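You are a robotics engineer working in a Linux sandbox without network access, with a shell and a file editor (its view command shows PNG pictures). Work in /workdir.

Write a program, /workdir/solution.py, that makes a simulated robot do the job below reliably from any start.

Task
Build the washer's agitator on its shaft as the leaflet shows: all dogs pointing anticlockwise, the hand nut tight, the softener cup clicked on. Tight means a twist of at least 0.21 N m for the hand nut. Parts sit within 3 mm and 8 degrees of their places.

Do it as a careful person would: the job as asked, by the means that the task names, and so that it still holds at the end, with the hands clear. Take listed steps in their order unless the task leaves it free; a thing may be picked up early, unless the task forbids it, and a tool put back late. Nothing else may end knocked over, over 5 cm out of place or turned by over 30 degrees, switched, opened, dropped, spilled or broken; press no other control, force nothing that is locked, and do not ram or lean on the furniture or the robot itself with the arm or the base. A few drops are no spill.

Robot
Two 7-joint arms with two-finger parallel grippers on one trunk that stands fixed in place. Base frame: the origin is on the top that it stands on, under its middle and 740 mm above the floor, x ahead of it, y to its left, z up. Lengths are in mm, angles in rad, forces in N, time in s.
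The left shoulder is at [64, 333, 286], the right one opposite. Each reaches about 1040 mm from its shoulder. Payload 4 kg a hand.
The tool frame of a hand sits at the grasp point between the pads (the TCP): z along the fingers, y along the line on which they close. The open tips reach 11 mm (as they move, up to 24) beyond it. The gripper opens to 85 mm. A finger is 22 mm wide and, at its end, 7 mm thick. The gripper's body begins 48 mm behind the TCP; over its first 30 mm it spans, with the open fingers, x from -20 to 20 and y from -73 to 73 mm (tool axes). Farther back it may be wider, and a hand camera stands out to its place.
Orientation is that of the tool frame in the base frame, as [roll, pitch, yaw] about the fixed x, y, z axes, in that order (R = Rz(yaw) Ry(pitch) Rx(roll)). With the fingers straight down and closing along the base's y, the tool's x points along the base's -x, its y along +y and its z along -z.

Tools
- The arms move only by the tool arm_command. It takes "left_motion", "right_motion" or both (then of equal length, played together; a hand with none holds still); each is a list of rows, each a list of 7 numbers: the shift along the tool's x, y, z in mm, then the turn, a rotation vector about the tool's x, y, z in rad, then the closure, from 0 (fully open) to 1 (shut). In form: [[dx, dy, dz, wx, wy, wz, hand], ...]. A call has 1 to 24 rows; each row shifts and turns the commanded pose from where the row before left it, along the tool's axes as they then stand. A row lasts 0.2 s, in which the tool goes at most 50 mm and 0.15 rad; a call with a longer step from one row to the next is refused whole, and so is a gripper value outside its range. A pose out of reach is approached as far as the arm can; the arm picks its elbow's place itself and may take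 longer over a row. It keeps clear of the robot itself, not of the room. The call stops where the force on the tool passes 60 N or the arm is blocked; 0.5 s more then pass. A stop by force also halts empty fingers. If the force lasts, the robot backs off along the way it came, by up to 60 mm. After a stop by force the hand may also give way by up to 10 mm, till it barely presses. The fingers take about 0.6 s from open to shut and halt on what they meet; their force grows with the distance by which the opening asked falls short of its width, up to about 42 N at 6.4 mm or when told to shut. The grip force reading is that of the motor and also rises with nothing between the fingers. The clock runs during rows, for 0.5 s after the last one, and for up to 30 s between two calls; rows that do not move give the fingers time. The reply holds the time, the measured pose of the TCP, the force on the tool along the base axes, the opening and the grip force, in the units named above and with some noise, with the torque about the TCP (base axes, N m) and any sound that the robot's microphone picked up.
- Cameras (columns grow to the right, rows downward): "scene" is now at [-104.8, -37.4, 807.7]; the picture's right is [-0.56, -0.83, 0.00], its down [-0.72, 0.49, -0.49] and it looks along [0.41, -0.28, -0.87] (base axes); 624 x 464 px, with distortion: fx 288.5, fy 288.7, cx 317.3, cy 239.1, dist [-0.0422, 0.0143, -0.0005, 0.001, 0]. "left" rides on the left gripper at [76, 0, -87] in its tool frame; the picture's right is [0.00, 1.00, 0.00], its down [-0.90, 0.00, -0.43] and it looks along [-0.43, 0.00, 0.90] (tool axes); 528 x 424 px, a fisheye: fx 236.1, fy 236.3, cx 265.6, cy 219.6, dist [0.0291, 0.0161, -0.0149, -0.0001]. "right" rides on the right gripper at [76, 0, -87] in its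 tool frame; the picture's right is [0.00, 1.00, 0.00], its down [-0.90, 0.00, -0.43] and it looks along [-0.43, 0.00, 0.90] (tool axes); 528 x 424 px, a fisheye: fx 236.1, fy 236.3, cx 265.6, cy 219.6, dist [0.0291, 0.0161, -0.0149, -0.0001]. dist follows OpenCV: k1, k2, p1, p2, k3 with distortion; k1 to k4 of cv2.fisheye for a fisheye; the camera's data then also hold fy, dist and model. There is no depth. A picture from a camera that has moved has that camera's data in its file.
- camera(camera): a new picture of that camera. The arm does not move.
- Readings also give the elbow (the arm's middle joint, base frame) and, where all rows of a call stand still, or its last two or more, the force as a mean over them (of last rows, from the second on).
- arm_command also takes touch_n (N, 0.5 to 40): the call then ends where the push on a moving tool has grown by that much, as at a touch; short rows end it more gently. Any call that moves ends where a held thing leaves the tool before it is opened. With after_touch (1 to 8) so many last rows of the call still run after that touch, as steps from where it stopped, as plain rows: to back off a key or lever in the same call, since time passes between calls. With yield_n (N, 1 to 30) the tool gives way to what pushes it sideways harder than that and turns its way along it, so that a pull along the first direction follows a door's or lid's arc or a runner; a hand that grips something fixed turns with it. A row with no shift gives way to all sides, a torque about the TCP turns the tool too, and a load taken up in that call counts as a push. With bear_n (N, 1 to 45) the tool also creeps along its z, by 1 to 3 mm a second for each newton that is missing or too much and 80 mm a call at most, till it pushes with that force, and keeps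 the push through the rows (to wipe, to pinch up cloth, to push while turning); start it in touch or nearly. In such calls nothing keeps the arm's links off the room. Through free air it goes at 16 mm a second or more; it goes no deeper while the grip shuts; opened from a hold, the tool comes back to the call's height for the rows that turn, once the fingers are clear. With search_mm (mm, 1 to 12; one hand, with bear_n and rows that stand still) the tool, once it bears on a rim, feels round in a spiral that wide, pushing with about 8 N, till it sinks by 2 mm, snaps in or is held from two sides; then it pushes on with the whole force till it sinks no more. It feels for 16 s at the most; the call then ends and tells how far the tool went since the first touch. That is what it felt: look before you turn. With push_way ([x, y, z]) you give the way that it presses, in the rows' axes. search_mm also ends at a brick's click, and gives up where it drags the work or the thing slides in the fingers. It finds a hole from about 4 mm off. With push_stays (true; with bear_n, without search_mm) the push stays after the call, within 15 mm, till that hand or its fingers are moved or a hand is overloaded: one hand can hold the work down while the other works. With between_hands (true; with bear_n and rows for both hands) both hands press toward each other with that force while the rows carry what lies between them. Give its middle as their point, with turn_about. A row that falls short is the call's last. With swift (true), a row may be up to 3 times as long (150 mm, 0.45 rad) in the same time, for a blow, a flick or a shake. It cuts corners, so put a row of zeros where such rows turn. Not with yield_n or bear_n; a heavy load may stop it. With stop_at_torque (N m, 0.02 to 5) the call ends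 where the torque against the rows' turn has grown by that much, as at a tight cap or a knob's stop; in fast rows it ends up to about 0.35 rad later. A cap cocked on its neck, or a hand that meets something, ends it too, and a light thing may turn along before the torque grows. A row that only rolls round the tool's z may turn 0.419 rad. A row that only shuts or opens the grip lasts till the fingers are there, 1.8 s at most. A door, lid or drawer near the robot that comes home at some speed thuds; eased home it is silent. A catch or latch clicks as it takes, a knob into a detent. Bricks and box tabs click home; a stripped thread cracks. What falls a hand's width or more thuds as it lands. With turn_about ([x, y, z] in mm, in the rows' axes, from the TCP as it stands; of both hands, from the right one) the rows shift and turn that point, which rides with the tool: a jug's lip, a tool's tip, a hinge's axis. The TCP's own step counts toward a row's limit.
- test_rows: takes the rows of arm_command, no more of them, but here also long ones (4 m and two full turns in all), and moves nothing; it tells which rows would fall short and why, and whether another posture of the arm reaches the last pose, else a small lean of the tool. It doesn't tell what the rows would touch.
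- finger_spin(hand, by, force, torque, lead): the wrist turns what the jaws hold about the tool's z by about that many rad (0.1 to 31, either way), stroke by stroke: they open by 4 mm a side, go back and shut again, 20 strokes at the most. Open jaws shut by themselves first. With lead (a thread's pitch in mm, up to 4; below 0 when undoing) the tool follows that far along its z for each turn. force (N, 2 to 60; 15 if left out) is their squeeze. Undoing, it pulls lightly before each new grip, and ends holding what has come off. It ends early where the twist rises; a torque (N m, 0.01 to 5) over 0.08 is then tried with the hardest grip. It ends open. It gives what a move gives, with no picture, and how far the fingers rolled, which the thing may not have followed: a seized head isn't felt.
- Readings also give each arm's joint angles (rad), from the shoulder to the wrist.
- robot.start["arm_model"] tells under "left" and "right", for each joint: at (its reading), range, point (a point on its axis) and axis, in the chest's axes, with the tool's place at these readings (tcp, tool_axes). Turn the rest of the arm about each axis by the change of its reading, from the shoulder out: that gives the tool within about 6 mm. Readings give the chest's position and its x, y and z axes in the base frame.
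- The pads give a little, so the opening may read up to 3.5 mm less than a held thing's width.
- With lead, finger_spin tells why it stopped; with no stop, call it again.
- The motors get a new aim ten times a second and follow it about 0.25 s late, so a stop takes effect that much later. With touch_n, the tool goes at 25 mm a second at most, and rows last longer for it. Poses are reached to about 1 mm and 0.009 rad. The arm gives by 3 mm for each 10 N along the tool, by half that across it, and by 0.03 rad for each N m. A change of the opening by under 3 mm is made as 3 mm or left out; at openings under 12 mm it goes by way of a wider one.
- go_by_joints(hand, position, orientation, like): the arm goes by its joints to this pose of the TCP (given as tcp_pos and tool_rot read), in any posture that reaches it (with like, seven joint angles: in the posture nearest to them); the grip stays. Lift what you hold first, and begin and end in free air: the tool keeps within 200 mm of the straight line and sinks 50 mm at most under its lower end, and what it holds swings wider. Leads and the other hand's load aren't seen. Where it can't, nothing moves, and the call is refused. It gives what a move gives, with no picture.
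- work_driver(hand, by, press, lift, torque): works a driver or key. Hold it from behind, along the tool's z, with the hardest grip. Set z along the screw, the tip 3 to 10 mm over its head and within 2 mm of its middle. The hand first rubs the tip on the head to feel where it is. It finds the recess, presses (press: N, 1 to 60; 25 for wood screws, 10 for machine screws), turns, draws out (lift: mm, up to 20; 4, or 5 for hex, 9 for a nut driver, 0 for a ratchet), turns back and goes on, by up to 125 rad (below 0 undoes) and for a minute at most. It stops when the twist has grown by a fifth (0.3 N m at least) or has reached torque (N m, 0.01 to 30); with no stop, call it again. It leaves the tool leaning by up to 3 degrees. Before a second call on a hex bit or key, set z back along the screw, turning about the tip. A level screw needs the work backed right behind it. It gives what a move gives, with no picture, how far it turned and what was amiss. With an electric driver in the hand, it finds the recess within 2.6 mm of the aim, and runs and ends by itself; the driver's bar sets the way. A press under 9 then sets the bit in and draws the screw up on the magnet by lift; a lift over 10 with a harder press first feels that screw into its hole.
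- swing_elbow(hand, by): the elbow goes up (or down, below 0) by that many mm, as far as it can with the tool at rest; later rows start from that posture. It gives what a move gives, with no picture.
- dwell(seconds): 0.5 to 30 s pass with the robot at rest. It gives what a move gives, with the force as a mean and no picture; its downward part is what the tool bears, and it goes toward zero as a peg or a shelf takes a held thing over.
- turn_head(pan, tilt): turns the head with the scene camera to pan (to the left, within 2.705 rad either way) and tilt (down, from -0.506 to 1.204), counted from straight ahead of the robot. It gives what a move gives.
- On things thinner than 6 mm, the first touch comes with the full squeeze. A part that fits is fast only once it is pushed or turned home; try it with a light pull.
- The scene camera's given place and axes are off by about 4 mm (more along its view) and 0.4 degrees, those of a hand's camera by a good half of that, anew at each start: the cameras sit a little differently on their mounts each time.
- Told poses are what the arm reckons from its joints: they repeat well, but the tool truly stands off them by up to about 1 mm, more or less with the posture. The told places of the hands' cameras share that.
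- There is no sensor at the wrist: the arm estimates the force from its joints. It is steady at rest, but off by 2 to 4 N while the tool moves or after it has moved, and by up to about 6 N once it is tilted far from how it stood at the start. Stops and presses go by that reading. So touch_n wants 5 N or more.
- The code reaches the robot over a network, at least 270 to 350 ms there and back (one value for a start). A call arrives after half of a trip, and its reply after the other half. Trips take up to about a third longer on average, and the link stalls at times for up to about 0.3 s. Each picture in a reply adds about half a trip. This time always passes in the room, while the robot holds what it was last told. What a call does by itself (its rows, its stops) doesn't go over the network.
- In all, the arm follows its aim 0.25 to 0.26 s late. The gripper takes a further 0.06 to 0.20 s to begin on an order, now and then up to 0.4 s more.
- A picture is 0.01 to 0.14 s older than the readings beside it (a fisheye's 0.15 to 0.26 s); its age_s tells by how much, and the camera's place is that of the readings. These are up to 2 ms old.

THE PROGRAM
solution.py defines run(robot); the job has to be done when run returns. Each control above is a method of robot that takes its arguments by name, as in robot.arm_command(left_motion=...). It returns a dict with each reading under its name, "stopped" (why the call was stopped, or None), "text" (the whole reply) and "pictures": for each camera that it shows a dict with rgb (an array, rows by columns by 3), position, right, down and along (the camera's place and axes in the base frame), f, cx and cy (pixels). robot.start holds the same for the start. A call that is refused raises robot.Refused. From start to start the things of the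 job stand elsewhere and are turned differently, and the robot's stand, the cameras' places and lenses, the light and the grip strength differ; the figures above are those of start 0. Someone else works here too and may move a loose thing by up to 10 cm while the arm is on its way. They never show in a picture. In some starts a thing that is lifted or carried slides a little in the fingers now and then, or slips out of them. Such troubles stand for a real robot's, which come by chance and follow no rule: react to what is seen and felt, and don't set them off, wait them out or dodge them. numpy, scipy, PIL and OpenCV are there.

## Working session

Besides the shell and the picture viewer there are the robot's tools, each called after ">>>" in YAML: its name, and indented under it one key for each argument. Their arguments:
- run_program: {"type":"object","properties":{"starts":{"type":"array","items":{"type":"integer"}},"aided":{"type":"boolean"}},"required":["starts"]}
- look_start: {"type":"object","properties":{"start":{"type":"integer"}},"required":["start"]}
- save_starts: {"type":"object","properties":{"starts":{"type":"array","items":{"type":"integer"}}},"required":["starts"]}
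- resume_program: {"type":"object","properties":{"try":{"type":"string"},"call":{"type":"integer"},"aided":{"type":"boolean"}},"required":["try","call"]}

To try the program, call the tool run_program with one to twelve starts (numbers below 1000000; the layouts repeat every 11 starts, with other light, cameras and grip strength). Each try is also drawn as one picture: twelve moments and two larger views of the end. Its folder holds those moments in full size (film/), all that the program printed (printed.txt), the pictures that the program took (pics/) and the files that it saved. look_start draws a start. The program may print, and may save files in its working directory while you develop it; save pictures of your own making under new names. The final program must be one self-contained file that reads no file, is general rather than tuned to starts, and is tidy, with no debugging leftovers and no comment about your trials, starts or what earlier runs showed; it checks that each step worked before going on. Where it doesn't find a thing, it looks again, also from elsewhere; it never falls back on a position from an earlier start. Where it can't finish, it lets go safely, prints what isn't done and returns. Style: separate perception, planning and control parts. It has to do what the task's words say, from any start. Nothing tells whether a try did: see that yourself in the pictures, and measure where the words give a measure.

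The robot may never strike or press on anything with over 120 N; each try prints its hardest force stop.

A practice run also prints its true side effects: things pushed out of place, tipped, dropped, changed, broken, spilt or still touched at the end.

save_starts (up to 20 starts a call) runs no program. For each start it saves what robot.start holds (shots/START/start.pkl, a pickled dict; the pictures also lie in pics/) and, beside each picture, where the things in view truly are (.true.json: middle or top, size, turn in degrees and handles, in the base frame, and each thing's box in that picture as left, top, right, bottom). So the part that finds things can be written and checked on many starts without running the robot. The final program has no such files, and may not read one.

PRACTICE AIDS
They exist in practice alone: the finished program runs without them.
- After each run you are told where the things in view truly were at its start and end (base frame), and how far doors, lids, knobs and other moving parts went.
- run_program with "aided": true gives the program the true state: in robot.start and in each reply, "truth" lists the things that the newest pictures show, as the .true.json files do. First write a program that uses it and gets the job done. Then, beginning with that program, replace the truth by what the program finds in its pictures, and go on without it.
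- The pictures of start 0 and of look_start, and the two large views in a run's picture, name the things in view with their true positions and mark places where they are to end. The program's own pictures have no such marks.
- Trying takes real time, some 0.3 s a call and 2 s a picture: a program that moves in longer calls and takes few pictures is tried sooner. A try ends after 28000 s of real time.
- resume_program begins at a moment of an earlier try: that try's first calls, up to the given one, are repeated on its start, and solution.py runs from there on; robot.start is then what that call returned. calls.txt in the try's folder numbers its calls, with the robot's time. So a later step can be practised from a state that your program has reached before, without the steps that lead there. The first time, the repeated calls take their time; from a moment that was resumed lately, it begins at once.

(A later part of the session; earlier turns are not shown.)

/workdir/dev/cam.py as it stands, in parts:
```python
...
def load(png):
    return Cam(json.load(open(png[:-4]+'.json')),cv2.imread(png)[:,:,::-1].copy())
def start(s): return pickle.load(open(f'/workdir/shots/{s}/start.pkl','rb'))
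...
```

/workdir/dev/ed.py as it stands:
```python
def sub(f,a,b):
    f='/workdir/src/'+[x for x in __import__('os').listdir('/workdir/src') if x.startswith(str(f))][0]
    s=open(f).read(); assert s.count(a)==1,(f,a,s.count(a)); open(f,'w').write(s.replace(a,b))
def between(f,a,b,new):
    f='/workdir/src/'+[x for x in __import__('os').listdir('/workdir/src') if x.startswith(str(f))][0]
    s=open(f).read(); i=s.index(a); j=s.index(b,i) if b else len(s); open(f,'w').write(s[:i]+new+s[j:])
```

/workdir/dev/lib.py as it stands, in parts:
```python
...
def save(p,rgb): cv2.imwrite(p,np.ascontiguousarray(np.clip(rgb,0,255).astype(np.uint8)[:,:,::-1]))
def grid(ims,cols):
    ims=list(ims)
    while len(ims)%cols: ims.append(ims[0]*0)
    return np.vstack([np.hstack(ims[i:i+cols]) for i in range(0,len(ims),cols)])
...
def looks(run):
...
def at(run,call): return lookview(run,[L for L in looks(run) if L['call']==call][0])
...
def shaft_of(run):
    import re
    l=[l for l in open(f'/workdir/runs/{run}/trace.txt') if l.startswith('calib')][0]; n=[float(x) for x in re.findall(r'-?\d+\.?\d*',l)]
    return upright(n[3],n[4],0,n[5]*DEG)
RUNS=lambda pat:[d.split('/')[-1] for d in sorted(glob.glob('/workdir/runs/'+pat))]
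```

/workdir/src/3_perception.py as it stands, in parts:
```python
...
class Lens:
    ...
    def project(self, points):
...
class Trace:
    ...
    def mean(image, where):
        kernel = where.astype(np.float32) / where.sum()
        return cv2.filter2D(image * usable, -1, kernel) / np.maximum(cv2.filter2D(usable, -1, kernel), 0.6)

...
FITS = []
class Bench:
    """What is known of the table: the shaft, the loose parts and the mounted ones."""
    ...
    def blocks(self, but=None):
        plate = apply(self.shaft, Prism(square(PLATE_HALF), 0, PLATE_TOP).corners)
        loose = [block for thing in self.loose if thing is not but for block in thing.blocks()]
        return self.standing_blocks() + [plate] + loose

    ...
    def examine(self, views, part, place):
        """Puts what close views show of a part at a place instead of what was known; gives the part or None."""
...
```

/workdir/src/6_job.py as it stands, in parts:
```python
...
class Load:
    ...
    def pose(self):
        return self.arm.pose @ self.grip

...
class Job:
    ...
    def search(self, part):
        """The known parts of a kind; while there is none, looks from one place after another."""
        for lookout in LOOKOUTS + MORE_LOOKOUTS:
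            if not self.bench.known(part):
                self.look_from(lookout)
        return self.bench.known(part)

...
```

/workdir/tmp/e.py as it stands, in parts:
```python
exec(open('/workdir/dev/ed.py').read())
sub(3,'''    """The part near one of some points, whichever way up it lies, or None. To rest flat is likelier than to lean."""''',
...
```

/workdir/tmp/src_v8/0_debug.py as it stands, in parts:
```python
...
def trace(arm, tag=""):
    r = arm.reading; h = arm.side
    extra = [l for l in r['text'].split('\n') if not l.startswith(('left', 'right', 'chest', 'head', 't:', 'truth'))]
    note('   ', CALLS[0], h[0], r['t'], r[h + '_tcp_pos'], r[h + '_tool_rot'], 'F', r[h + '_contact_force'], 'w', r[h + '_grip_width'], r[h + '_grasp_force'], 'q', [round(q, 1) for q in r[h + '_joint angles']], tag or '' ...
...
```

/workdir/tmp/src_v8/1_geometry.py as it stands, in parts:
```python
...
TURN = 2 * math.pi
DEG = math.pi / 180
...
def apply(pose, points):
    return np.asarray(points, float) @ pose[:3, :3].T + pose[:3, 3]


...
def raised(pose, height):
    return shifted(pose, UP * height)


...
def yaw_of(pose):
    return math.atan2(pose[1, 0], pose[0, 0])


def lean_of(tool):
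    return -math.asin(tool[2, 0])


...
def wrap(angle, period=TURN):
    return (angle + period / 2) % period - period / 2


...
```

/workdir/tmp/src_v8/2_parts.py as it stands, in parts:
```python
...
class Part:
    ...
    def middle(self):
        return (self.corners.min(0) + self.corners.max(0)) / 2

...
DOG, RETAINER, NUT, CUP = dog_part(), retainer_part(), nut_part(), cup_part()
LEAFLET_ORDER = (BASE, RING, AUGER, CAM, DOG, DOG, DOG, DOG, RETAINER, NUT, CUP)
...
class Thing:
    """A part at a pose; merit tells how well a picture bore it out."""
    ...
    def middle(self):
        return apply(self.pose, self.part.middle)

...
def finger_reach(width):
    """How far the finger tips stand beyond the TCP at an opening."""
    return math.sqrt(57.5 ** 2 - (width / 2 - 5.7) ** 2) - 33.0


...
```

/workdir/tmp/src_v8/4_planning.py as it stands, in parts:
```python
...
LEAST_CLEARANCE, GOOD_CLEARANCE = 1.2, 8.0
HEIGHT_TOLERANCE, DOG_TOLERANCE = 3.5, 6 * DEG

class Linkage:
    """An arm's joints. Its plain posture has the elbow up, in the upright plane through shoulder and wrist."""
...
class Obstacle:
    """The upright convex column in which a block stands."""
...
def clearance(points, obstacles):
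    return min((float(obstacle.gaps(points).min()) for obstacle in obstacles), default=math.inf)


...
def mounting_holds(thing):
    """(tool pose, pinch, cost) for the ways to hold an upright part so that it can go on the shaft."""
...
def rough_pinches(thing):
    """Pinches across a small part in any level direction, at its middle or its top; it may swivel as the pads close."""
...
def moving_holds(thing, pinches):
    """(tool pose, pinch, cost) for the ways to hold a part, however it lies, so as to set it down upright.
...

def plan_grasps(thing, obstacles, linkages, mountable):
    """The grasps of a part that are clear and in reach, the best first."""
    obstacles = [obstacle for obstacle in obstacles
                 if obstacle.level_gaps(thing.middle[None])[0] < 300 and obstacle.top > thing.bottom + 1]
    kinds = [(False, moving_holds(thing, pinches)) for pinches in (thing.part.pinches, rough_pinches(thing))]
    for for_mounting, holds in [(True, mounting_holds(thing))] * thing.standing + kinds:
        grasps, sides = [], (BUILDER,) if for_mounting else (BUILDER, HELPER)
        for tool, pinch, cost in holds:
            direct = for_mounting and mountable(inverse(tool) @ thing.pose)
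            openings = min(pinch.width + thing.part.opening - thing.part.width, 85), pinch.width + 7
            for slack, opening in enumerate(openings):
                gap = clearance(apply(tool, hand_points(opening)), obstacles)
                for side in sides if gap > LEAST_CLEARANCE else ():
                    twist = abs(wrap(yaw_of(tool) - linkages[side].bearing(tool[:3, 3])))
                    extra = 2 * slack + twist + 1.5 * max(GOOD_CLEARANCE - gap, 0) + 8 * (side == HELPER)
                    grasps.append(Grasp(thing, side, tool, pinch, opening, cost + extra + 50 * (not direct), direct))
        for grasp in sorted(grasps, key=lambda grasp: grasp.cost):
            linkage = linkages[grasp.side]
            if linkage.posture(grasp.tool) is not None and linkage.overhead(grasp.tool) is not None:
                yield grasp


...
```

```bash
cd /workdir; grep -v '^    ' runs/053_start95/trace.txt | cut -c1-200 | grep -v '^carry' | sed -n '25,120p'; ls runs/053_start95; cat src/5_control.py
```

```text
confirm auger 1 None
examined auger [195.0, -250.0, 0.0] 4 (array([ 196.1, -277. ,  209.3]), array([-0.53, -0.01,  0.85]), np.float64(0.68), [128])
approach auger right [ 237.5 -302.8  256.1] 82 0 4.5 42.3 False
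close-up [(array([ 196.1, -277. ,  209.2]), array([-0.53, -0.01,  0.85]), np.float64(0.7))] [(158, [-0.5, -0.0, 0.8])]
set down [289. -16.  99.] [30, 2]
examined auger [250.0, -40.0, 47.0] 3 (array([250.6, -39.3,  47. ]), array([ 0., -0.,  1.]), np.float64(0.94), [291])
approach auger right [211.9 -17.  100.4] 60 0 4.5 0.1 True
grip auger [-1.02 44.93 99.62] 60.1 0.77 moved [-0.51 -0.49]
recheck None
lowered auger [0.1 0.3 0. ] 97.0 True
confirm auger 1 (array([-0.3,  0.7,  0.7]), 0.0, 0.89, -30)
approach drive cam right [409.1  29.2  37.7] 45 0 24 0.0 True
grip drive cam [-0.94  0.34 38.  ] -29.4 0.81 moved [-0.42 -0.35]
recheck None
lowered drive cam [ 0.3 -0.6 -0.2] 176.8 True
confirm drive cam 1 (array([ 0.2, -0.4,  1.1]), -1.2, 0.85, 90)
approach dog right [356.5 -80.5  34.5] 78 0 13 0.7 True
grip dog [-0.87  0.1  34.9 ] 89.6 0.75 moved [ 0.13 -0.79]
recheck None
lowered dog [ 0.   0.3 -0.4] 182.6 True
confirm dog 1 (array([0.4, 0.7, 0.8]), -0.6, 0.98, -90)
approach dog right [396.8 222.6  34.5] 128 0 13 1.2 True
grip dog [3.00e-02 2.10e-01 3.47e+01] 89.9 0.63 moved [ 0.17 -0.23]
recheck None
lowered dog [ 0.3 -0.2 -0.4] 182.6 True
confirm dog 1 (array([-0.2,  0.5, -0.1]), 0.2, 1.0, 0)
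approach dog right [361.8 160.6  34.5] -18 0 13 1.3 True
grip dog [-1.11  0.18 34.7 ] -90.3 0.92 moved [-0.81 -0.3 ]
recheck None
lowered dog [ 1.1  1.3 14.3] 197.3 False
recheck None
lowered dog [ 0.6  0.6 13.4] 196.4 False
lowered dog [-0.   0.5 -0.8] 182.2 True
confirm dog 1 (array([-0.6,  0.1,  0.2]), 0.0, 1.0, 90)
approach dog right [211.8 162.8  34.5] 121 0 13 12.0 True
grip dog [-0.55  0.2  34.5 ] 89.3 0.76 moved [ 0.68 -0.25]
recheck None
lowered dog [ 0.   0.6 -0.5] 182.5 True
confirm dog 1 (array([-0.1, -0.2, -0.3]), 2.2, 1.0, 180)
confirm dog 1 (array([-0.1, -0.9,  0.2]), 4.2, 1.0, -90)
confirm dog 1 (array([ 0. , -0.8, -0. ]), 2.3, 1.0, 0)
confirm dog 1 (array([-0.3, -0. , -0.4]), -0.2, 1.0, 90)
confirm dog 1 (array([-0.4, -0.7, -0.1]), 2.0, 1.0, 180)
approach retainer right [ 395.4 -447.8   29.7] -15 0 24 0.1 True
grip retainer [ 0.11  0.14 29.5 ] -15.2 0.87 moved [-0.29  0.02]
recheck None
lowered retainer [-0.1 -0.  -0. ] 201.5 True
confirm retainer 1 (array([-0.2,  0.3, -0.1]), 0.0, 1.0, 45)
approach hand nut right [313.6  41.1  27.7] 60 0 31 0.1 True
grip hand nut [-0.49  0.23 27.3 ] 60.0 0.96 moved [-0.39 -0.87]
recheck None
lowered hand nut [ 0.9 -0.1 11.8] 229.3 False
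recheck None
lowered hand nut [-0.1 -0.2  7.8] 225.3 False
spin 17.453 False
spin 12.566 False
spin 12.566 False
spin 0.716 True
confirm hand nut 1 (array([-0.2, -0.4,  0.4]), 0.0, 0.87, -30)
approach softener cup right [114.  170.5  99.2] 75 0 36 0.2 True
grip softener cup [-3.00e-02  6.80e-01  9.91e+01] 75.2 0.87 moved [ 0.29 -0.05]
recheck None
DROPPED softener cup [1.2 1.9 0. ] 218 [('softener cup', [207.0, -239.0, 234.0], [175.0, 294.0])]
SETBACK dev drop
confirm softener cup 1 None
confirm softener cup 1 None
confirm softener cup 1 None
confirm softener cup 1 None
examined softener cup [203.0, -248.0, 0.0] 4 (array([ 206.6, -239.3,  235.5]), array([-0.08, -0.14,  0.99]), np.float64(0.88), [373])
approach softener cup right [ 209.8 -233.8  288.6] 60 0 36 41.5 False
close-up [(array([ 206.6, -239.4,  235.5]), array([-0.08, -0.14,  0.99]), np.float64(0.86))] [(444, [-0.1, -0.1, 1.0])]
set down [251.  -2. 102.] [-9, 0]
examined softener cup [250.0, -0.0, 48.0] 3 (array([249.8,   0.3,  48.5]), array([-0.,  0.,  1.]), np.float64(0.84), [355])
approach softener cup right [249.8   0.3  99.2] 60 0 36 0.0 True
grip softener cup [2.20e-01 4.00e-02 9.87e+01] 59.8 0.88 moved [ 0.19 -0.11]
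recheck None
lowered softener cup [ 0.4 -0.2  1. ] 185.0 True
confirm softener cup 1 (array([-0.2, -0.9,  1. ]), 0.0, 0.78, -30)
calls.txt
film
film.png
looks.pkl
pics
printed.txt
solution.py
trace.txt


# ======================================================================================================
# Control
# ======================================================================================================

TOUCH = 8.0
OPENINGS = (0, 8.9, 12.9, 17, 34.4, 51.1, 68.5, 85), (1, 0.9, 0.85, 0.8, 0.6, 0.4, 0.2, 0)


class Setback(Exception):
    """A step did not work; it may be tried again."""


class Arm:
    """One arm with its gripper and camera."""

    def __init__(self, robot, side):
        self.robot, self.side, self.reading = robot, side, robot.start
        self.linkage = Linkage(robot.start, side)
        self.aim = self.pose
        self.closure = float(np.interp(self.width, *OPENINGS))
        picture = robot.start["pictures"][side]
        camera = pose_from_axes(picture["position"], [picture[axis] for axis in ("right", "down", "along")])
        self.mount, self.gains = inverse(self.pose) @ camera, None

    @property
    def pose(self):
        return pose_of(self.reading[f"{self.side}_tcp_pos"],
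                       Rotation.from_euler("xyz", self.reading[f"{self.side}_tool_rot"]).as_rotvec())

    @property
    def width(self):
        return self.reading[f"{self.side}_grip_width"]

    @property
    def force(self):
        return np.array(self.reading[f"{self.side}_contact_force"])

    def call(self, control, **arguments):
        """Uses one of the robot's controls; tells whether it ran to its end."""
        try:
            self.reading = getattr(self.robot, control)(**arguments)
        except self.robot.Refused as refusal:
            raise Setback(f"{control} was refused: {refusal}") from refusal
        trace(self, {k: v for k, v in arguments.items() if k in ("touch_n", "bear_n")} if control == "arm_command" else control)
        return not self.reading["stopped"]

    def send(self, rows, **options):
        rows = [[*map(float, row), self.closure] for row in rows]
        return self.call("arm_command", **{f"{self.side}_motion": rows}, **options)

    def follow(self, path, step, **options):
        """Goes through the poses in straight lines; tells whether it got to the last without a stop."""
        poses = [self.aim]
        for target in path:
            poses += steps_between(poses[-1], target, step)
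        rows = [[*(inverse(a) @ b)[:3, 3], *turn_between(a, b)] for a, b in zip(poses, poses[1:])]
        if all(self.send(rows[i:i + 24], **options) for i in range(0, len(rows), 24)):
            self.aim = path[-1]
            return np.linalg.norm(self.pose[:3, 3] - self.aim[:3, 3]) < 8
        self.aim = self.pose
        if "left the tool" in self.reading["stopped"]:
            raise Setback("the part slipped out of the fingers")
        if "row's line" in self.reading["text"]:
            line = [pose for a, b in zip(poses, poses[1:]) for pose in steps_between(a, b, 0.2)]
            self.aim = min(line, key=lambda pose: np.linalg.norm(pose[:3, 3] - self.pose[:3, 3]))
        return False

    def move(self, target, step=45.0, **options):
        return self.follow([target], step, **options)

    def go(self, target, step=45.0):
        if not self.move(target, step):
            raise Setback("the arm did not get where it was sent")

    def lower(self, depth, step=4.0, touch=TOUCH):
        """Goes straight down till it touches; tells whether the way was free."""
        return self.move(raised(self.aim, -depth), step, touch_n=touch)

    def rise_to(self, height, step=45.0):
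        return self.move(raised(self.aim, max(height - self.aim[2, 3], 0)), step)

    def settle(self, target, point=(0, 0, 0), within=0.35):
        """In free air: brings a point that rides with the tool to where the target pose would have it."""
        for _ in range(6):
            miss = apply(target, point) - apply(self.pose, point)
            if np.hypot(*miss[:2]) < within and abs(miss[2]) < 2 * within:
                return
            if np.linalg.norm(miss) > 6 or np.linalg.norm(self.force) > 14:
                raise Setback("something is in the hand's way")
            self.go(shifted(self.aim, 0.8 * miss))

    def travel(self, target):
        """Goes by the joints to the target, in the plain posture."""
        posture = self.linkage.posture(target)
        if posture is None:
            raise Setback("a pose is out of reach")
        if not self.call("go_by_joints", hand=self.side, position=target[:3, 3].tolist(), like=posture.tolist(),
                         orientation=Rotation.from_matrix(target[:3, :3]).as_euler("xyz").tolist()):
            self.aim = self.pose
            raise Setback("the arm was stopped on its way")
        self.aim = target

    def set_opening(self, width):
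        self.closure = float(np.interp(width, *OPENINGS))
        self.send([np.zeros(6)] * 2)

    def press(self, force, seconds, **options):
        """Pushes along the fingers with a steady force."""
        self.send([np.zeros(6)] * round(seconds / 0.2), bear_n=force, **options)
        self.aim = shifted(self.aim, self.pose[:3, 3] - self.aim[:3, 3])

    def spin(self, angle, torque):
        """Screws down what is between the fingers; gives how far they rolled and whether the torque was reached."""
        self.call("finger_spin", hand=self.side, by=angle, force=20, torque=torque, lead=THREAD_PITCH)
        self.aim, self.closure = self.pose, float(np.interp(self.width, *OPENINGS))
        return self.reading.get("fingers rolled", 0.0), "torque" in (self.reading["stopped"] or "")

    def look(self):
        self.reading = self.robot.dwell(seconds=0.5)
        picture = self.robot.camera(camera=self.side)["pictures"][self.side]
        view = View(picture, self.pose, self.mount, self.width, self.gains)
        trace_look(self, view)
        self.gains = view.gains
        return view
```

```bash
cd /workdir; cat runs/053_start95/printed.txt; ls runs/053_start95/film; head -5 runs/053_start95/calls.txt; ls runs/053_start95/pics | head; ls runs/049_start85/pics | head -8; cat src/0_debug.py; cat dev/build.sh
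```

```text
Trying again: the fingers did not close on the auger.
Trying again: dev drop.
Trying again: dev drop.
The agitator is built.
calls 651
00_0s.png
01_46s.png
02_100s.png
03_147s.png
04_215s.png
05_304s.png
06_473s.png
07_656s.png
08_811s.png
09_1011s.png
10_1262s.png
11_1440s.png
1 7.8 s go_by_joints
2 9.0 s arm_command
3 16.5 s go_by_joints
4 17.9 s dwell
5 18.2 s camera
000_left.json
000_left.png
000_right.json
000_right.png
000_scene.json
000_scene.png
007_right.json
007_right.png
011_right.json
011_right.png
000_left.json
000_left.png
000_right.json
000_right.png
000_scene.json
000_scene.png
007_right.json
007_right.png
CALLS = [0]
CALL_LIMIT = 2500
def note(*words):
    with open("trace.txt", "a") as f: print(*words, file=f)
def trace(arm, tag=""):
    r = arm.reading; h = arm.side
    extra = [l for l in r['text'].split('\n') if not l.startswith(('left', 'right', 'chest', 'head', 't:', 'truth'))]
    note('   ', CALLS[0], h[0], r['t'], r[h + '_tcp_pos'], r[h + '_tool_rot'], 'F', r[h + '_contact_force'], 'w', r[h + '_grip_width'], r[h + '_grasp_force'], 'q', [round(q, 1) for q in r[h + '_joint angles']], tag or '', *[e[:110] for e in extra])
def trace_look(arm, view):
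    import pickle
    with open("looks.pkl", "ab") as f: pickle.dump(dict(call=CALLS[0], side=arm.side, tool=view.tool, mount=arm.mount, width=arm.width, gains=view.gains, truth=LAST.get('truth')), f)
    note('    look', CALLS[0])
LAST = {}
class DevLimit(BaseException): pass
class Counted:
    def __init__(self, robot): self._robot = robot; self.start = robot.start; self.Refused = robot.Refused
    def __getattr__(self, name):
        def call(**kw):
            CALLS[0] += 1
            if CALLS[0] > CALL_LIMIT: raise DevLimit()
            r = getattr(self._robot, name)(**kw); LAST.clear(); LAST.update(r); return r
        return call
if 'run' in globals():
    _run = run
    def run(robot):
        try: _run(Counted(robot))
        except DevLimit: print("DEV LIMIT")
        print("calls", CALLS[0])
#!/bin/bash
# dev build: with trace notes; $1 = optional experiment file
cd /workdir; cat src/1_*.py src/2_*.py src/3_*.py src/4_*.py src/5_*.py src/6_*.py > solution.py; printf '\n\n' >> solution.py
[ -n "$1" ] && cat dev/$1 >> solution.py
cat src/0_debug.py >> solution.py
python3 -c "import ast;ast.parse(open('/workdir/solution.py').read())" && python3 -m pyflakes solution.py 2>/dev/null; wc -l solution.py
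```

```bash
cd /workdir; cat > tmp/t110.py <<'E'
import glob,re,numpy as np
first=[];last=[]
for f in sorted(glob.glob('/workdir/runs/04[1-9]*/trace.txt')):
    L=[l for l in open(f) if not l.startswith('    ')]
    idx=[i for i,l in enumerate(L) if l.startswith('approach retainer')]
    if not idx: continue
    c=[l for l in L[:idx[0]] if l.startswith('confirm dog') and 'array' in l]
    v=[(int(re.search(r'(-?\d+)\)$',l.strip())[1])%360,float(re.search(r'\]\), (-?[\d.]+)',l)[1])) for l in c]
    last+= [x[1] for x in v[-4:]]; first+=[x[1] for x in v[:4]]
for a in (first,last):
    a=np.array(a); print(len(a),a.mean().round(2),a.std().round(2),np.percentile(a,[0,2,10,50,90,98,100]).round(1))
E
python3 tmp/t110.py
```

```text
132 1.34 3.07 [-1.9 -1.5 -0.7  0.6  2.8 15.3 15.9]
132 0.85 1.63 [-4.2 -2.2 -1.1  0.8  2.8  5.3  5.9]
```

```bash
cd /workdir; cat > tmp/t111.py <<'E'
exec(open('/workdir/dev/lib.py').read())
for run in RUNS('053*')+['050_start100','050_start97','051_start100']:
    print(run)
    notes={}; lastnote=''
    for l in open(f'/workdir/runs/{run}/trace.txt'):
        if l.startswith('    look'): notes[int(l.split()[1])]=lastnote
        elif not l.startswith(('    ','carry','recheck')): lastnote=l[:28].strip()
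    prev=None
    for L in looks(run):
        T=L['truth'] or []
        d={}
        for q in T:
            if q['name']=='agitator dog' and q['centre'][2]>185 and np.hypot(q['centre'][0]-200,q['centre'][1]+250)<50:
                k=round(q['yaw']/90)%4; d[k]=round(wrap(q['yaw']*DEG,TURN/4)/DEG,1)
        cam=[round(wrap(q['yaw']*DEG,TURN/4)/DEG,1) for q in T if q['name']=='drive cam' and q['centre'][2]>150]
        s=[d.get(k) for k in range(4)]
        if len(d)>=3 and (s,cam)!=prev: print('  ',L['call'],notes.get(L['call']),s,cam); prev=(s,cam)
E
python3 tmp/t111.py
```

```text
053_start100
   344 grip dog [-0.12  0.12 35.2 ] [1.0, 0.0, None, 0.0] [0.0]
   372 grip dog [ 0.35  0.17 35.1 ] [1.0, 0.0, 0.0, 0.0] [0.0]
   384 lowered dog [ 0.3 -0.3 -0.2] [1.0, 0.0, 1.0, 0.0] [0.0]
   506 take again softener cup [0. [0.0, 0.0, 1.0, 0.0] [0.0]
053_start95
   379 grip dog [-1.11  0.18 34.7 ] [0.0, 0.0, None, -1.0] [0.0]
   384 lowered dog [ 1.1  1.3 14.3] [1.0, 0.0, None, 0.0] [1.0]
   401 lowered dog [-0.   0.5 -0.8] [0.0, -1.0, None, 3.0] [0.0]
   424 grip dog [-0.55  0.2  34.5 ] [0.0, -1.0, 2.0, 3.0] [0.0]
   432 lowered dog [ 0.   0.6 -0.5] [1.0, -1.0, 2.0, 3.0] [0.0]
   538 grip softener cup [-3.00e-02 [1.0, -1.0, 8.0, 3.0] [0.0]
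053_start97
   356 grip dog [-3.70e-01  1.00e-0 [1.0, -1.0, None, 0.0] [0.0]
   368 lowered dog [ 0.2  0.  -0.1] [0.0, -1.0, None, 0.0] [0.0]
   388 grip dog [-0.07  0.11 34.7 ] [0.0, -1.0, -1.0, 0.0] [0.0]
   397 lowered dog [ 0.4  0.5 -0.2] [1.0, -1.0, -1.0, 0.0] [0.0]
050_start100
050_start97
051_start100
   483 grip dog [-4.30e-01 -2.00e-0 [None, 1.0, 1.0, 0.0] [0.0]
   494 lowered dog [-0.   0.1 -0.2] [None, 1.0, 1.0, -1.0] [0.0]
   579 grip dog [-0.47 -0.1  34.5 ] [1.0, 1.0, 1.0, -1.0] [0.0]
   585 grip dog [-0.47 -0.1  34.5 ] [None, 1.0, 1.0, -1.0] [0.0]
```

```bash
cd /workdir; sed -i 's/if len(d)>=3 and (s,cam)!=prev/if len(d)>=1 and L["call"]>425/; s/for run in RUNS.*/for run in ["053_start95"]:/' tmp/t111.py; python3 tmp/t111.py; grep -n -A75 '^approach retainer' runs/053_start95/trace.txt | cut -c1-230 | sed -n '12,76p'
```

```text
053_start95
   432 lowered dog [ 0.   0.6 -0.5] [1.0, -1.0, 2.0, 3.0] [0.0]
   437 confirm dog 1 (array([-0.1, [1.0, -1.0, 2.0, 3.0] [0.0]
   444 approach retainer right [ 39 [1.0, -1.0, 2.0, 3.0] [0.0]
   454 approach retainer right [ 39 [1.0, -1.0, 2.0, 3.0] [0.0]
   459 grip retainer [ 0.11  0.14 2 [1.0, -1.0, 2.0, 3.0] [0.0]
   471 lowered retainer [-0.1 -0. [1.0, -1.0, 2.0, 3.0] [0.0]
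   478 approach hand nut right [313 [1.0, -1.0, 2.0, 3.0] [0.0]
   486 approach hand nut right [313 [1.0, -1.0, 2.0, 3.0] [0.0]
   491 grip hand nut [-0.49  0.23 2 [1.0, -1.0, 2.0, 3.0] [0.0]
   495 lowered hand nut [ 0.9 -0.1 [1.0, -1.0, 2.0, 3.0] [0.0]
   512 spin 0.716 True [1.0, -1.0, 2.0, 3.0] [0.0]
   519 approach softener cup right [1.0, -1.0, 2.0, 3.0] [0.0]
   527 approach softener cup right [1.0, -1.0, 2.0, 3.0] [0.0]
   532 grip softener cup [-3.00e-02 [1.0, -1.0, 2.0, 3.0] [0.0]
   538 grip softener cup [-3.00e-02 [1.0, -1.0, 8.0, 3.0] [0.0]
   540 SETBACK dev drop [1.0, -1.0, 8.0, 3.0] [0.0]
   545 confirm softener cup 1 None [1.0, -1.0, 8.0, 3.0] [0.0]
   550 confirm softener cup 1 None [1.0, -1.0, 8.0, 3.0] [0.0]
   555 confirm softener cup 1 None [1.0, -1.0, 8.0, 3.0] [0.0]
   563 confirm softener cup 1 None [1.0, -1.0, 8.0, 3.0] [0.0]
   568 confirm softener cup 1 None [1.0, -1.0, 8.0, 3.0] [0.0]
   573 confirm softener cup 1 None [1.0, -1.0, 8.0, 3.0] [0.0]
   578 confirm softener cup 1 None [1.0, -1.0, 8.0, 3.0] [0.0]
   587 approach softener cup right [1.0, -1.0, 8.0, 3.0] [0.0]
   607 set down [251.  -2. 102.] [- [1.0, -1.0, 8.0, 3.0] [0.0]
   613 set down [251.  -2. 102.] [- [1.0, -1.0, 8.0, 3.0] [0.0]
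   619 set down [251.  -2. 102.] [- [1.0, -1.0, 8.0, 3.0] [0.0]
   625 approach softener cup right [1.0, -1.0, 8.0, 3.0] [0.0]
   633 approach softener cup right [1.0, -1.0, 8.0, 3.0] [0.0]
   638 grip softener cup [2.20e-01 [1.0, -1.0, 8.0, 3.0] [0.0]
   648 lowered softener cup [ 0.4 - [1.0, -1.0, 8.0, 3.0] [0.0]
463-    449 r 859.9 [396.6, -447.1, 52.1] [-3.138, 0.0, -0.265] F [1.8, -0.8, 2.1] w 38.1 0.1 q [-0.3, 0.5, 0.0, 2.1, -0.0, 0.4, 0.1] 
464-    450 r 860.9 [395.5, -446.6, 52.0] [-3.138, 0.0, -0.265] F [1.6, -0.9, 2.5] w 38.1 0.0 q [-0.3, 0.5, 0.0, 2.1, -0.0, 0.4, 0.1] 
465-    451 r 863.0 [395.3, -446.3, 29.3] [-3.138, 0.0, -0.265] F [0.0, -0.9, 2.7] w 38.1 0.0 q [-0.3, 0.6, 0.0, 2.2, -0.0, 0.4, 0.1] {'touch_n': 8.0}
466-    452 r 864.5 [395.3, -446.4, 29.5] [-3.14, -0.002, -0.265] F [0.0, -1.0, 3.0] w 23.6 20.7 q [-0.3, 0.6, 0.0, 2.2, -0.0, 0.4, 0.1] 
467-    look 454
468-grip retainer [ 0.11  0.14 29.5 ] -15.2 0.87 moved [-0.29  0.02]
469-    455 r 867.7 [395.4, -446.5, 49.5] [-3.138, -0.002, -0.265] F [-1.2, 0.5, -2.3] w 23.6 20.6 q [-0.3, 0.6, 0.0, 2.1, -0.0, 0.4, 0.1] 
470-carry [65, 65, 65, 65, 65, 65, 101, 101, 116, 126, 211, 212, 235, 235, 235, 245, 245, 245, 245, 246, 246, 276, 276, 276, 276, 276]
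471-    456 r 874.5 [281.9, -227.6, 245.1] [3.14, 0.0, 0.445] F [0.9, -1.8, -0.8] w 23.6 20.9 q [0.1, -0.1, -0.3, 2.1, -0.0, 1.1, 0.0] 
472-    457 r 877.0 [200.4, -250.1, 274.9] [-3.14, 0.002, 0.52] F [0.3, -0.7, 0.2] w 23.6 20.7 q [0.1, -0.3, -0.2, 2.2, -0.1, 1.3, 0.2] 
473-    look 459
474-recheck None
475-    460 r 880.0 [200.3, -250.7, 263.9] [-3.14, 0.002, 0.52] F [1.1, -0.3, 1.4] w 23.6 20.0 q [0.1, -0.3, -0.2, 2.2, -0.1, 1.2, 0.2] 
476-    461 r 881.2 [200.4, -250.7, 264.2] [-3.14, 0.002, 0.52] F [1.2, -0.4, 1.3] w 23.6 20.9 q [0.1, -0.3, -0.2, 2.2, -0.1, 1.2, 0.2] 
477-    462 r 882.3 [200.0, -249.0, 265.1] [-3.14, 0.002, 0.52] F [0.6, -0.1, 0.2] w 23.6 20.5 q [0.1, -0.3, -0.2, 2.2, -0.1, 1.2, 0.2] 
478-    463 r 883.6 [199.7, -249.2, 263.7] [-3.14, 0.002, 0.52] F [0.1, -0.7, 0.5] w 23.6 20.7 q [0.1, -0.3, -0.2, 2.2, -0.1, 1.2, 0.2] 
479-    464 r 884.7 [200.3, -250.8, 265.0] [-3.14, 0.002, 0.52] F [0.3, 0.2, -0.6] w 23.6 21.2 q [0.1, -0.3, -0.2, 2.2, -0.1, 1.2, 0.2] 
480-    465 r 885.8 [201.0, -249.6, 264.7] [-3.14, 0.002, 0.52] F [0.1, -0.1, -0.8] w 23.6 20.6 q [0.1, -0.3, -0.2, 2.2, -0.1, 1.2, 0.2] 
481-    466 r 886.9 [199.3, -250.2, 264.4] [-3.14, 0.002, 0.522] F [0.8, 0.2, -0.4] w 23.6 21.0 q [0.1, -0.3, -0.2, 2.2, -0.1, 1.2, 0.2] 
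482-    467 r 889.5 [200.0, -249.8, 231.0] [3.141, 0.002, 0.522] F [1.1, -2.4, 6.5] w 23.6 20.9 q [0.1, -0.3, -0.3, 2.3, -0.1, 1.1, 0.2] {'touch_n': 12}
483-lowered retainer [-0.1 -0.  -0. ] 201.5 True
484-    468 r 891.7 [199.8, -249.9, 231.0] [-3.14, 0.002, 0.52] F [0.9, -0.9, 1.0] w 33.7 0.0 q [0.1, -0.3, -0.3, 2.3, -0.1, 1.1, 0.2] 
485-    469 r 893.2 [199.3, -249.7, 275.8] [-3.14, -0.003, 0.52] F [0.4, 0.0, -2.1] w 33.7 0.1 q [0.1, -0.3, -0.2, 2.2, -0.1, 1.3, 0.2] 
486-    look 471
487-confirm retainer 1 (array([-0.2,  0.3, -0.1]), 0.0, 1.0, 45)
488-approach hand nut right [313.6  41.1  27.7] 60 0 31 0.1 True
489-    472 r 896.9 [199.1, -250.0, 320.0] [-3.14, -0.005, 0.52] F [-0.2, -0.4, -0.5] w 33.7 0.0 q [0.1, -0.4, -0.2, 2.1, -0.1, 1.4, 0.2] 
490-    473 r 898.3 [272.9, -207.4, 319.8] [-3.14, 0.002, 0.52] F [0.1, -1.2, -0.3] w 33.7 0.1 q [0.1, -0.1, -0.3, 1.9, -0.0, 1.3, 0.1] 
491-    474 r 901.4 [313.4, 41.0, 320.5] [3.14, 0.004, 1.047] F [0.6, -2.4, 0.2] w 33.7 0.1 q [0.9, 0.3, -0.0, 1.4, 0.0, 1.4, 0.1] go_by_joints
492-    475 r 902.9 [313.4, 41.1, 320.3] [3.14, 0.004, 1.047] F [0.6, -2.5, 0.3] w 45.6 0.0 q [0.9, 0.3, -0.0, 1.4, 0.0, 1.4, 0.1] 
493-    476 r 904.8 [313.8, 41.4, 127.8] [3.142, 0.004, 1.047] F [-0.1, -0.5, 1.2] w 45.6 0.0 q [1.0, 0.5, -0.0, 1.8, 0.0, 0.8, 0.1] 
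494-    look 478
495-    479 r 908.6 [313.6, 40.7, 127.7] [3.14, 0.002, 1.047] F [-0.1, 0.0, 1.0] w 45.6 0.1 q [1.0, 0.5, -0.0, 1.8, 0.0, 0.8, 0.1] 
496-    480 r 909.7 [314.6, 40.2, 127.6] [3.14, 0.002, 1.047] F [-0.3, -0.1, 1.3] w 45.6 0.0 q [0.9, 0.5, -0.0, 1.8, 0.0, 0.8, 0.1] 
497-    481 r 910.8 [314.5, 40.2, 127.6] [3.14, 0.004, 1.047] F [-0.3, -0.1, 1.3] w 45.6 0.0 q [0.9, 0.5, -0.0, 1.8, 0.0, 0.8, 0.1] 
498-    482 r 914.7 [314.4, 40.9, 53.0] [3.14, 0.004, 1.047] F [-0.5, -1.0, 1.4] w 45.6 0.1 q [1.0, 0.7, -0.0, 1.8, 0.0, 0.6, 0.1] {'touch_n': 8.0}
499-    483 r 917.0 [314.1, 40.4, 27.1] [3.14, 0.004, 1.047] F [0.5, -1.0, 1.8] w 45.6 0.0 q [1.0, 0.7, -0.0, 1.8, 0.0, 0.6, 0.1] {'touch_n': 8.0}
500-    484 r 918.9 [314.2, 40.6, 27.3] [3.14, 0.004, 1.047] F [0.5, -1.0, 1.8] w 30.4 20.7 q [1.0, 0.7, -0.0, 1.8, 0.0, 0.6, 0.1] 
501-    look 486
502-grip hand nut [-0.49  0.23 27.3 ] 60.0 0.96 moved [-0.39 -0.87]
503-    487 r 922.1 [314.4, 41.0, 47.5] [3.14, 0.002, 1.047] F [0.5, -1.0, -0.8] w 30.4 20.6 q [1.0, 0.7, -0.0, 1.8, 0.0, 0.6, 0.1] 
504-carry [62, 62, 62, 62, 62, 62, 62, 62, 62, 62, 62, 102, 136, 168, 209, 244, 248, 273, 273, 273, 273]
505-    488 r 928.8 [251.0, -220.4, 261.4] [3.138, 0.007, 0.522] F [-0.5, -0.4, -0.6] w 30.4 21.2 q [0.6, -0.2, 0.1, 2.2, 0.0, 1.1, -0.0] 
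506-    489 r 930.4 [200.8, -249.4, 273.2] [3.138, 0.007, 0.522] F [0.4, -0.6, 0.2] w 30.4 20.7 q [0.7, -0.3, 0.1, 2.2, 0.0, 1.2, -0.1] 
507-    look 491
508-recheck None
509-    492 r 933.5 [200.4, -249.6, 262.8] [-3.142, 0.005, 0.524] F [-0.2, -0.8, 1.0] w 30.4 21.0 q [0.7, -0.3, 0.1, 2.3, 0.0, 1.2, -0.1] 
510-    493 r 935.3 [201.5, -249.5, 256.6] [-3.142, 0.003, 0.522] F [0.7, -0.1, 1.2] w 29.6 19.3 q [0.7, -0.3, 0.1, 2.3, 0.0, 1.2, -0.0] {'touch_n': 12} stopped in row 4 (right hand): the force on the tool changed by as much as wa
511-lowered hand nut [ 0.9 -0.1 11.8] 229.3 False
512-    look 495
513-recheck None
514-    496 r 938.3 [200.8, -248.9, 259.6] [-3.142, 0.003, 0.524] F [-0.5, -1.3, -0.2] w 29.6 19.3 q [0.7, -0.3, 0.1, 2.3, 0.0, 1.2, -0.1] 
515-    497 r 939.4 [201.7, -249.7, 259.6] [-3.142, 0.003, 0.524] F [-0.9, -1.3, 0.4] w 29.6 19.1 q [0.7, -0.3, 0.1, 2.3, 0.0, 1.2, -0.0] 
516-    498 r 940.4 [200.9, -249.0, 260.6] [3.141, 0.001, 0.524] F [0.3, -1.2, 0.2] w 29.6 19.7 q [0.7, -0.3, 0.1, 2.3, 0.0, 1.2, -0.1] 
517-    499 r 941.5 [200.9, -249.3, 260.1] [3.141, 0.003, 0.524] F [0.0, -1.0, 0.1] w 29.6 19.5 q [0.7, -0.3, 0.1, 2.3, 0.0, 1.2, -0.1] 
518-    500 r 943.2 [200.4, -249.6, 252.6] [3.141, 0.001, 0.524] F [-0.1, -0.1, 1.9] w 29.6 19.5 q [0.6, -0.3, 0.1, 2.3, 0.0, 1.2, -0.0] {'touch_n': 12} stopped in row 4 (right hand): the force on the tool changed by as much as wa
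519-lowered hand nut [-0.1 -0.2  7.8] 225.3 False
520-    501 r 944.7 [200.4, -249.6, 252.6] [3.141, 0.001, 0.524] F [-0.9, -0.4, 4.3] w 29.6 18.8 q [0.6, -0.3, 0.1, 2.3, 0.0, 1.2, -0.0] {'bear_n': 5}
521-    502 r 1011.3 [199.9, -249.7, 250.5] [-3.142, -0.016, 1.92] F [0.0, -0.6, 0.0] w 44.9 0.1 q [-1.8, -1.1, -0.5, 2.3, -0.5, 1.9, -3.0] finger_spin fingers rolled: 17.453 strokes: 6
522-spin 17.453 False
523-    503 r 1012.4 [200.1, -249.4, 249.5] [-3.142, -0.002, 1.92] F [-0.3, -0.1, 0.5] w 44.9 0.0 q [-1.8, -1.1, -0.5, 2.3, -0.5, 1.9, -3.0] 
524-    504 r 1071.9 [200.0, -250.2, 246.8] [-3.141, -0.005, 1.917] F [-0.5, -1.2, -0.4] w 44.9 0.0 q [-1.8, -1.1, -0.5, 2.3, -0.5, 1.9, -3.0] finger_spin fingers rolled: 12.566 strokes: 5
525-spin 12.566 False
526-    505 r 1073.0 [200.1, -250.2, 246.8] [-3.141, -0.005, 1.917] F [-0.5, -1.2, -0.4] w 44.9 0.0 q [-1.8, -1.1, -0.5, 2.3, -0.5, 1.9, -3.0] 
527-    506 r 1132.9 [200.2, -249.8, 244.7] [-3.14, 0.003, 1.922] F [0.6, -2.5, 0.0] w 44.9 0.0 q [-1.8, -1.1, -0.5, 2.3, -0.5, 1.9, -3.0] finger_spin fingers rolled: 12.566 strokes: 5
```

```bash
cd /workdir; cat > tmp/e1.py <<'E'
exec(open('/workdir/dev/ed.py').read())
sub(4,'DOG_TOLERANCE = 3.5, 6 * DEG','DOG_TOLERANCE = 3.5, 5 * DEG')
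sub(4,'''def plan_grasps(thing, obstacles, linkages, mountable):''','''def between_pads(width):
    """Points in the space between the finger tips, in the tool frame."""
    x, y = np.meshgrid(np.linspace(-11, 11, 9), np.arange(-width / 2, width / 2, 2.5))
    return np.stack([x.ravel(), y.ravel(), np.full(x.size, finger_reach(width))], 1)


def plan_grasps(thing, obstacles, linkages, mountable):''')
sub(4,'''    kinds = [(False, moving_holds(thing, pinches)) for pinches in (thing.part.pinches, rough_pinches(thing))]
    for for_mounting, holds in [(True, mounting_holds(thing))] * thing.standing + kinds:
''','''    rough_holds = ((tool, pinch, cost) for tool, pinch, cost in moving_holds(thing, rough_pinches(thing))
                   if clearance(apply(tool, between_pads(pinch.width)), obstacles) > 0)
    kinds = [(False, moving_holds(thing, thing.part.pinches)), (False, rough_holds)]
    for for_mounting, holds in [(True, mounting_holds(thing))] * thing.standing + kinds:
''')
E
python3 tmp/e1.py; cat > tmp/t112.py <<'E'
exec(open('/workdir/dev/lib.py').read())
import re
st=pickle.load(open('/workdir/shots/0/start.pkl','rb')); LK={s:Linkage(st,s) for s in ('right','left')}
ims=[]
for run,part,n in (('051_start91',DOG,4),('051_start97',DOG,4),('052_start91',DOG,4)):
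    sh=shaft_of(run); b=Bench(); b.shaft=sh; b.mounted=[Thing(p,raised(sh,p.seat)) for p in LEAFLET_ORDER[:n]]
    L=open(f'/workdir/runs/{run}/trace.txt').read().split('\n')
    i=[k for k,l in enumerate(L) if l.startswith('examined '+part.name) and ' 4 ' in l][0]
    calls=[int(l.split()[1]) for l in L[:i] if l.startswith('    look')][-4:]
    views=[at(run,c) for c in calls]; place=np.array([float(x) for x in re.search(r'\[(.*?)\]',L[i])[1].split(',')])
    t=b.examine(views,part,place); print(run,t and (t.middle.round(1),t.pose[2,:3].round(2),t.merit),[(round(e),f.middle.round(),round(f.merit,2)) for e,f in FITS[:2]])
    if t:
        t0=time.time(); gs=list(plan_grasps(t,[Obstacle(x) for x in b.blocks(but=t)],LK,lambda g:True)); print(len(gs),[(g.side,g.tool[:3,3].round(),g.pinch.width,g.opening,round(g.cost),round(lean_of(g.tool)/DEG),round(yaw_of(g.tool)/DEG)) for g in gs[:3]],time.time()-t0)
    for v in views:
        p=v.lens.project(np.array([[200,-250,200.]]))[0]; k=2.6; M=np.array([[k,0,200-k*p[0]],[0,k,200-k*p[1]]])
        ims.append(cv2.warpAffine(np.clip(v.rgb,0,255).astype(np.uint8),M,(400,400),flags=cv2.INTER_CUBIC))
save('/workdir/tmp/a.png',grid(ims,4))
E
python3 tmp/t112.py
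```

```text
051_start91 (array([ 222.3, -264.5,  191.8]), array([ 0.82, -0.17, -0.54]), np.float64(0.846875)) [(138, array([ 222., -265.,  192.]), np.float64(0.85)), (138, array([ 222., -265.,  192.]), np.float64(0.84))]
2 [('right', array([ 221., -263.,  218.]), 25, 37, 135, -35, -45), ('left', array([ 221., -263.,  218.]), 25, 37, 142, -35, -45)] 5.436851263046265
051_start97 (array([ 228.1, -265.7,  192.3]), array([-0.09, -0.08, -0.99]), np.float64(0.73125)) [(114, array([ 228., -266.,  192.]), np.float64(0.73)), (113, array([ 228., -266.,  192.]), np.float64(0.74))]
189 [('right', array([ 235., -270.,  220.]), 22, 34, 128, 0, -45), ('right', array([ 229., -265.,  216.]), 22, 34, 128, 0, 135), ('right', array([ 229., -265.,  216.]), 25, 37, 128, 0, 150)] 6.65604829788208
052_start91 (array([ 211.4, -277.3,  194.8]), array([-0.86, -0.48, -0.18]), np.float64(0.7703125)) [(115, array([ 211., -277.,  195.]), np.float64(0.77)), (81, array([ 212., -278.,  196.]), np.float64(0.62))]
399 [('right', array([ 211., -277.,  216.]), 18, 30, 125, -20, 115), ('right', array([ 211., -277.,  216.]), 18, 30, 161, 20, -65), ('right', array([ 211., -277.,  223.]), 28, 40, 125, 0, 90)] 6.723186731338501
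```

View /workdir/tmp/a.png

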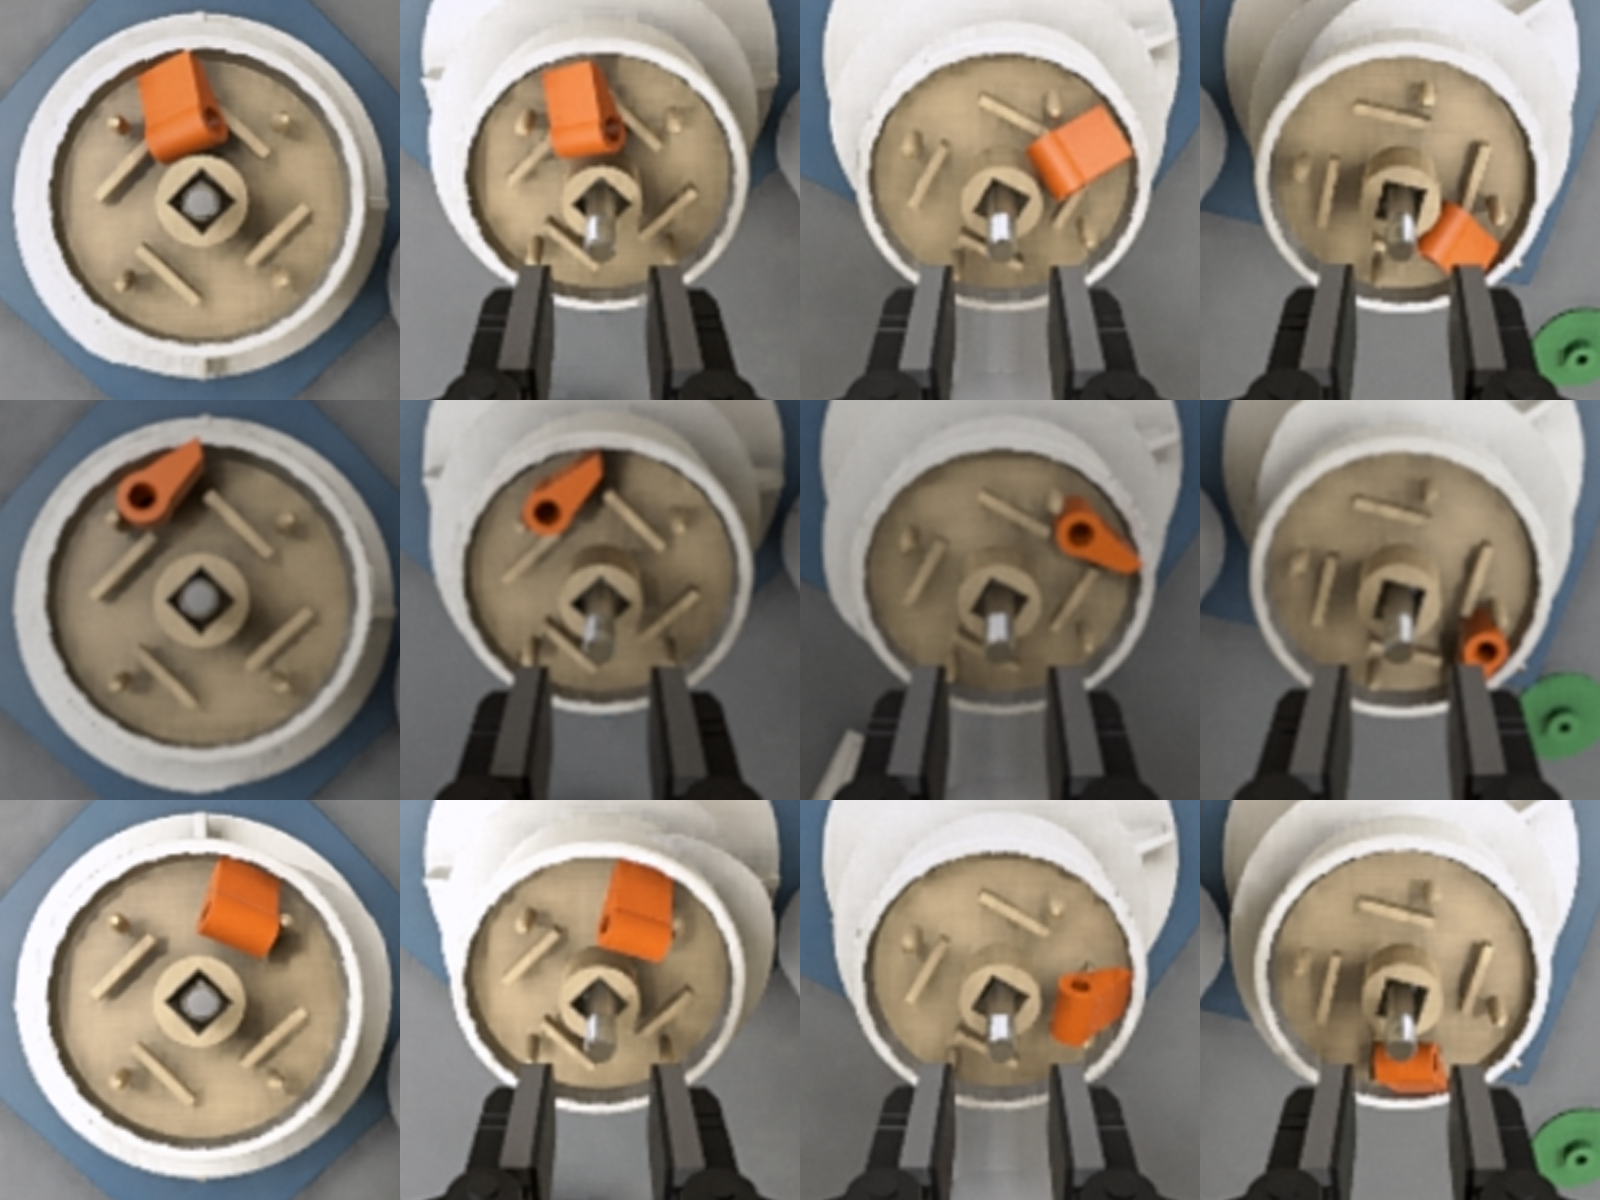

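```bash
cd /workdir; sed -i 's/^WHICH = .*/WHICH = (DOG,)/' dev/x_hang.py; sed -i 's/CALL_LIMIT = 2500/CALL_LIMIT = 1100/' src/0_debug.py; dev/build.sh x_hang.py
```

```text
2141 solution.py
```

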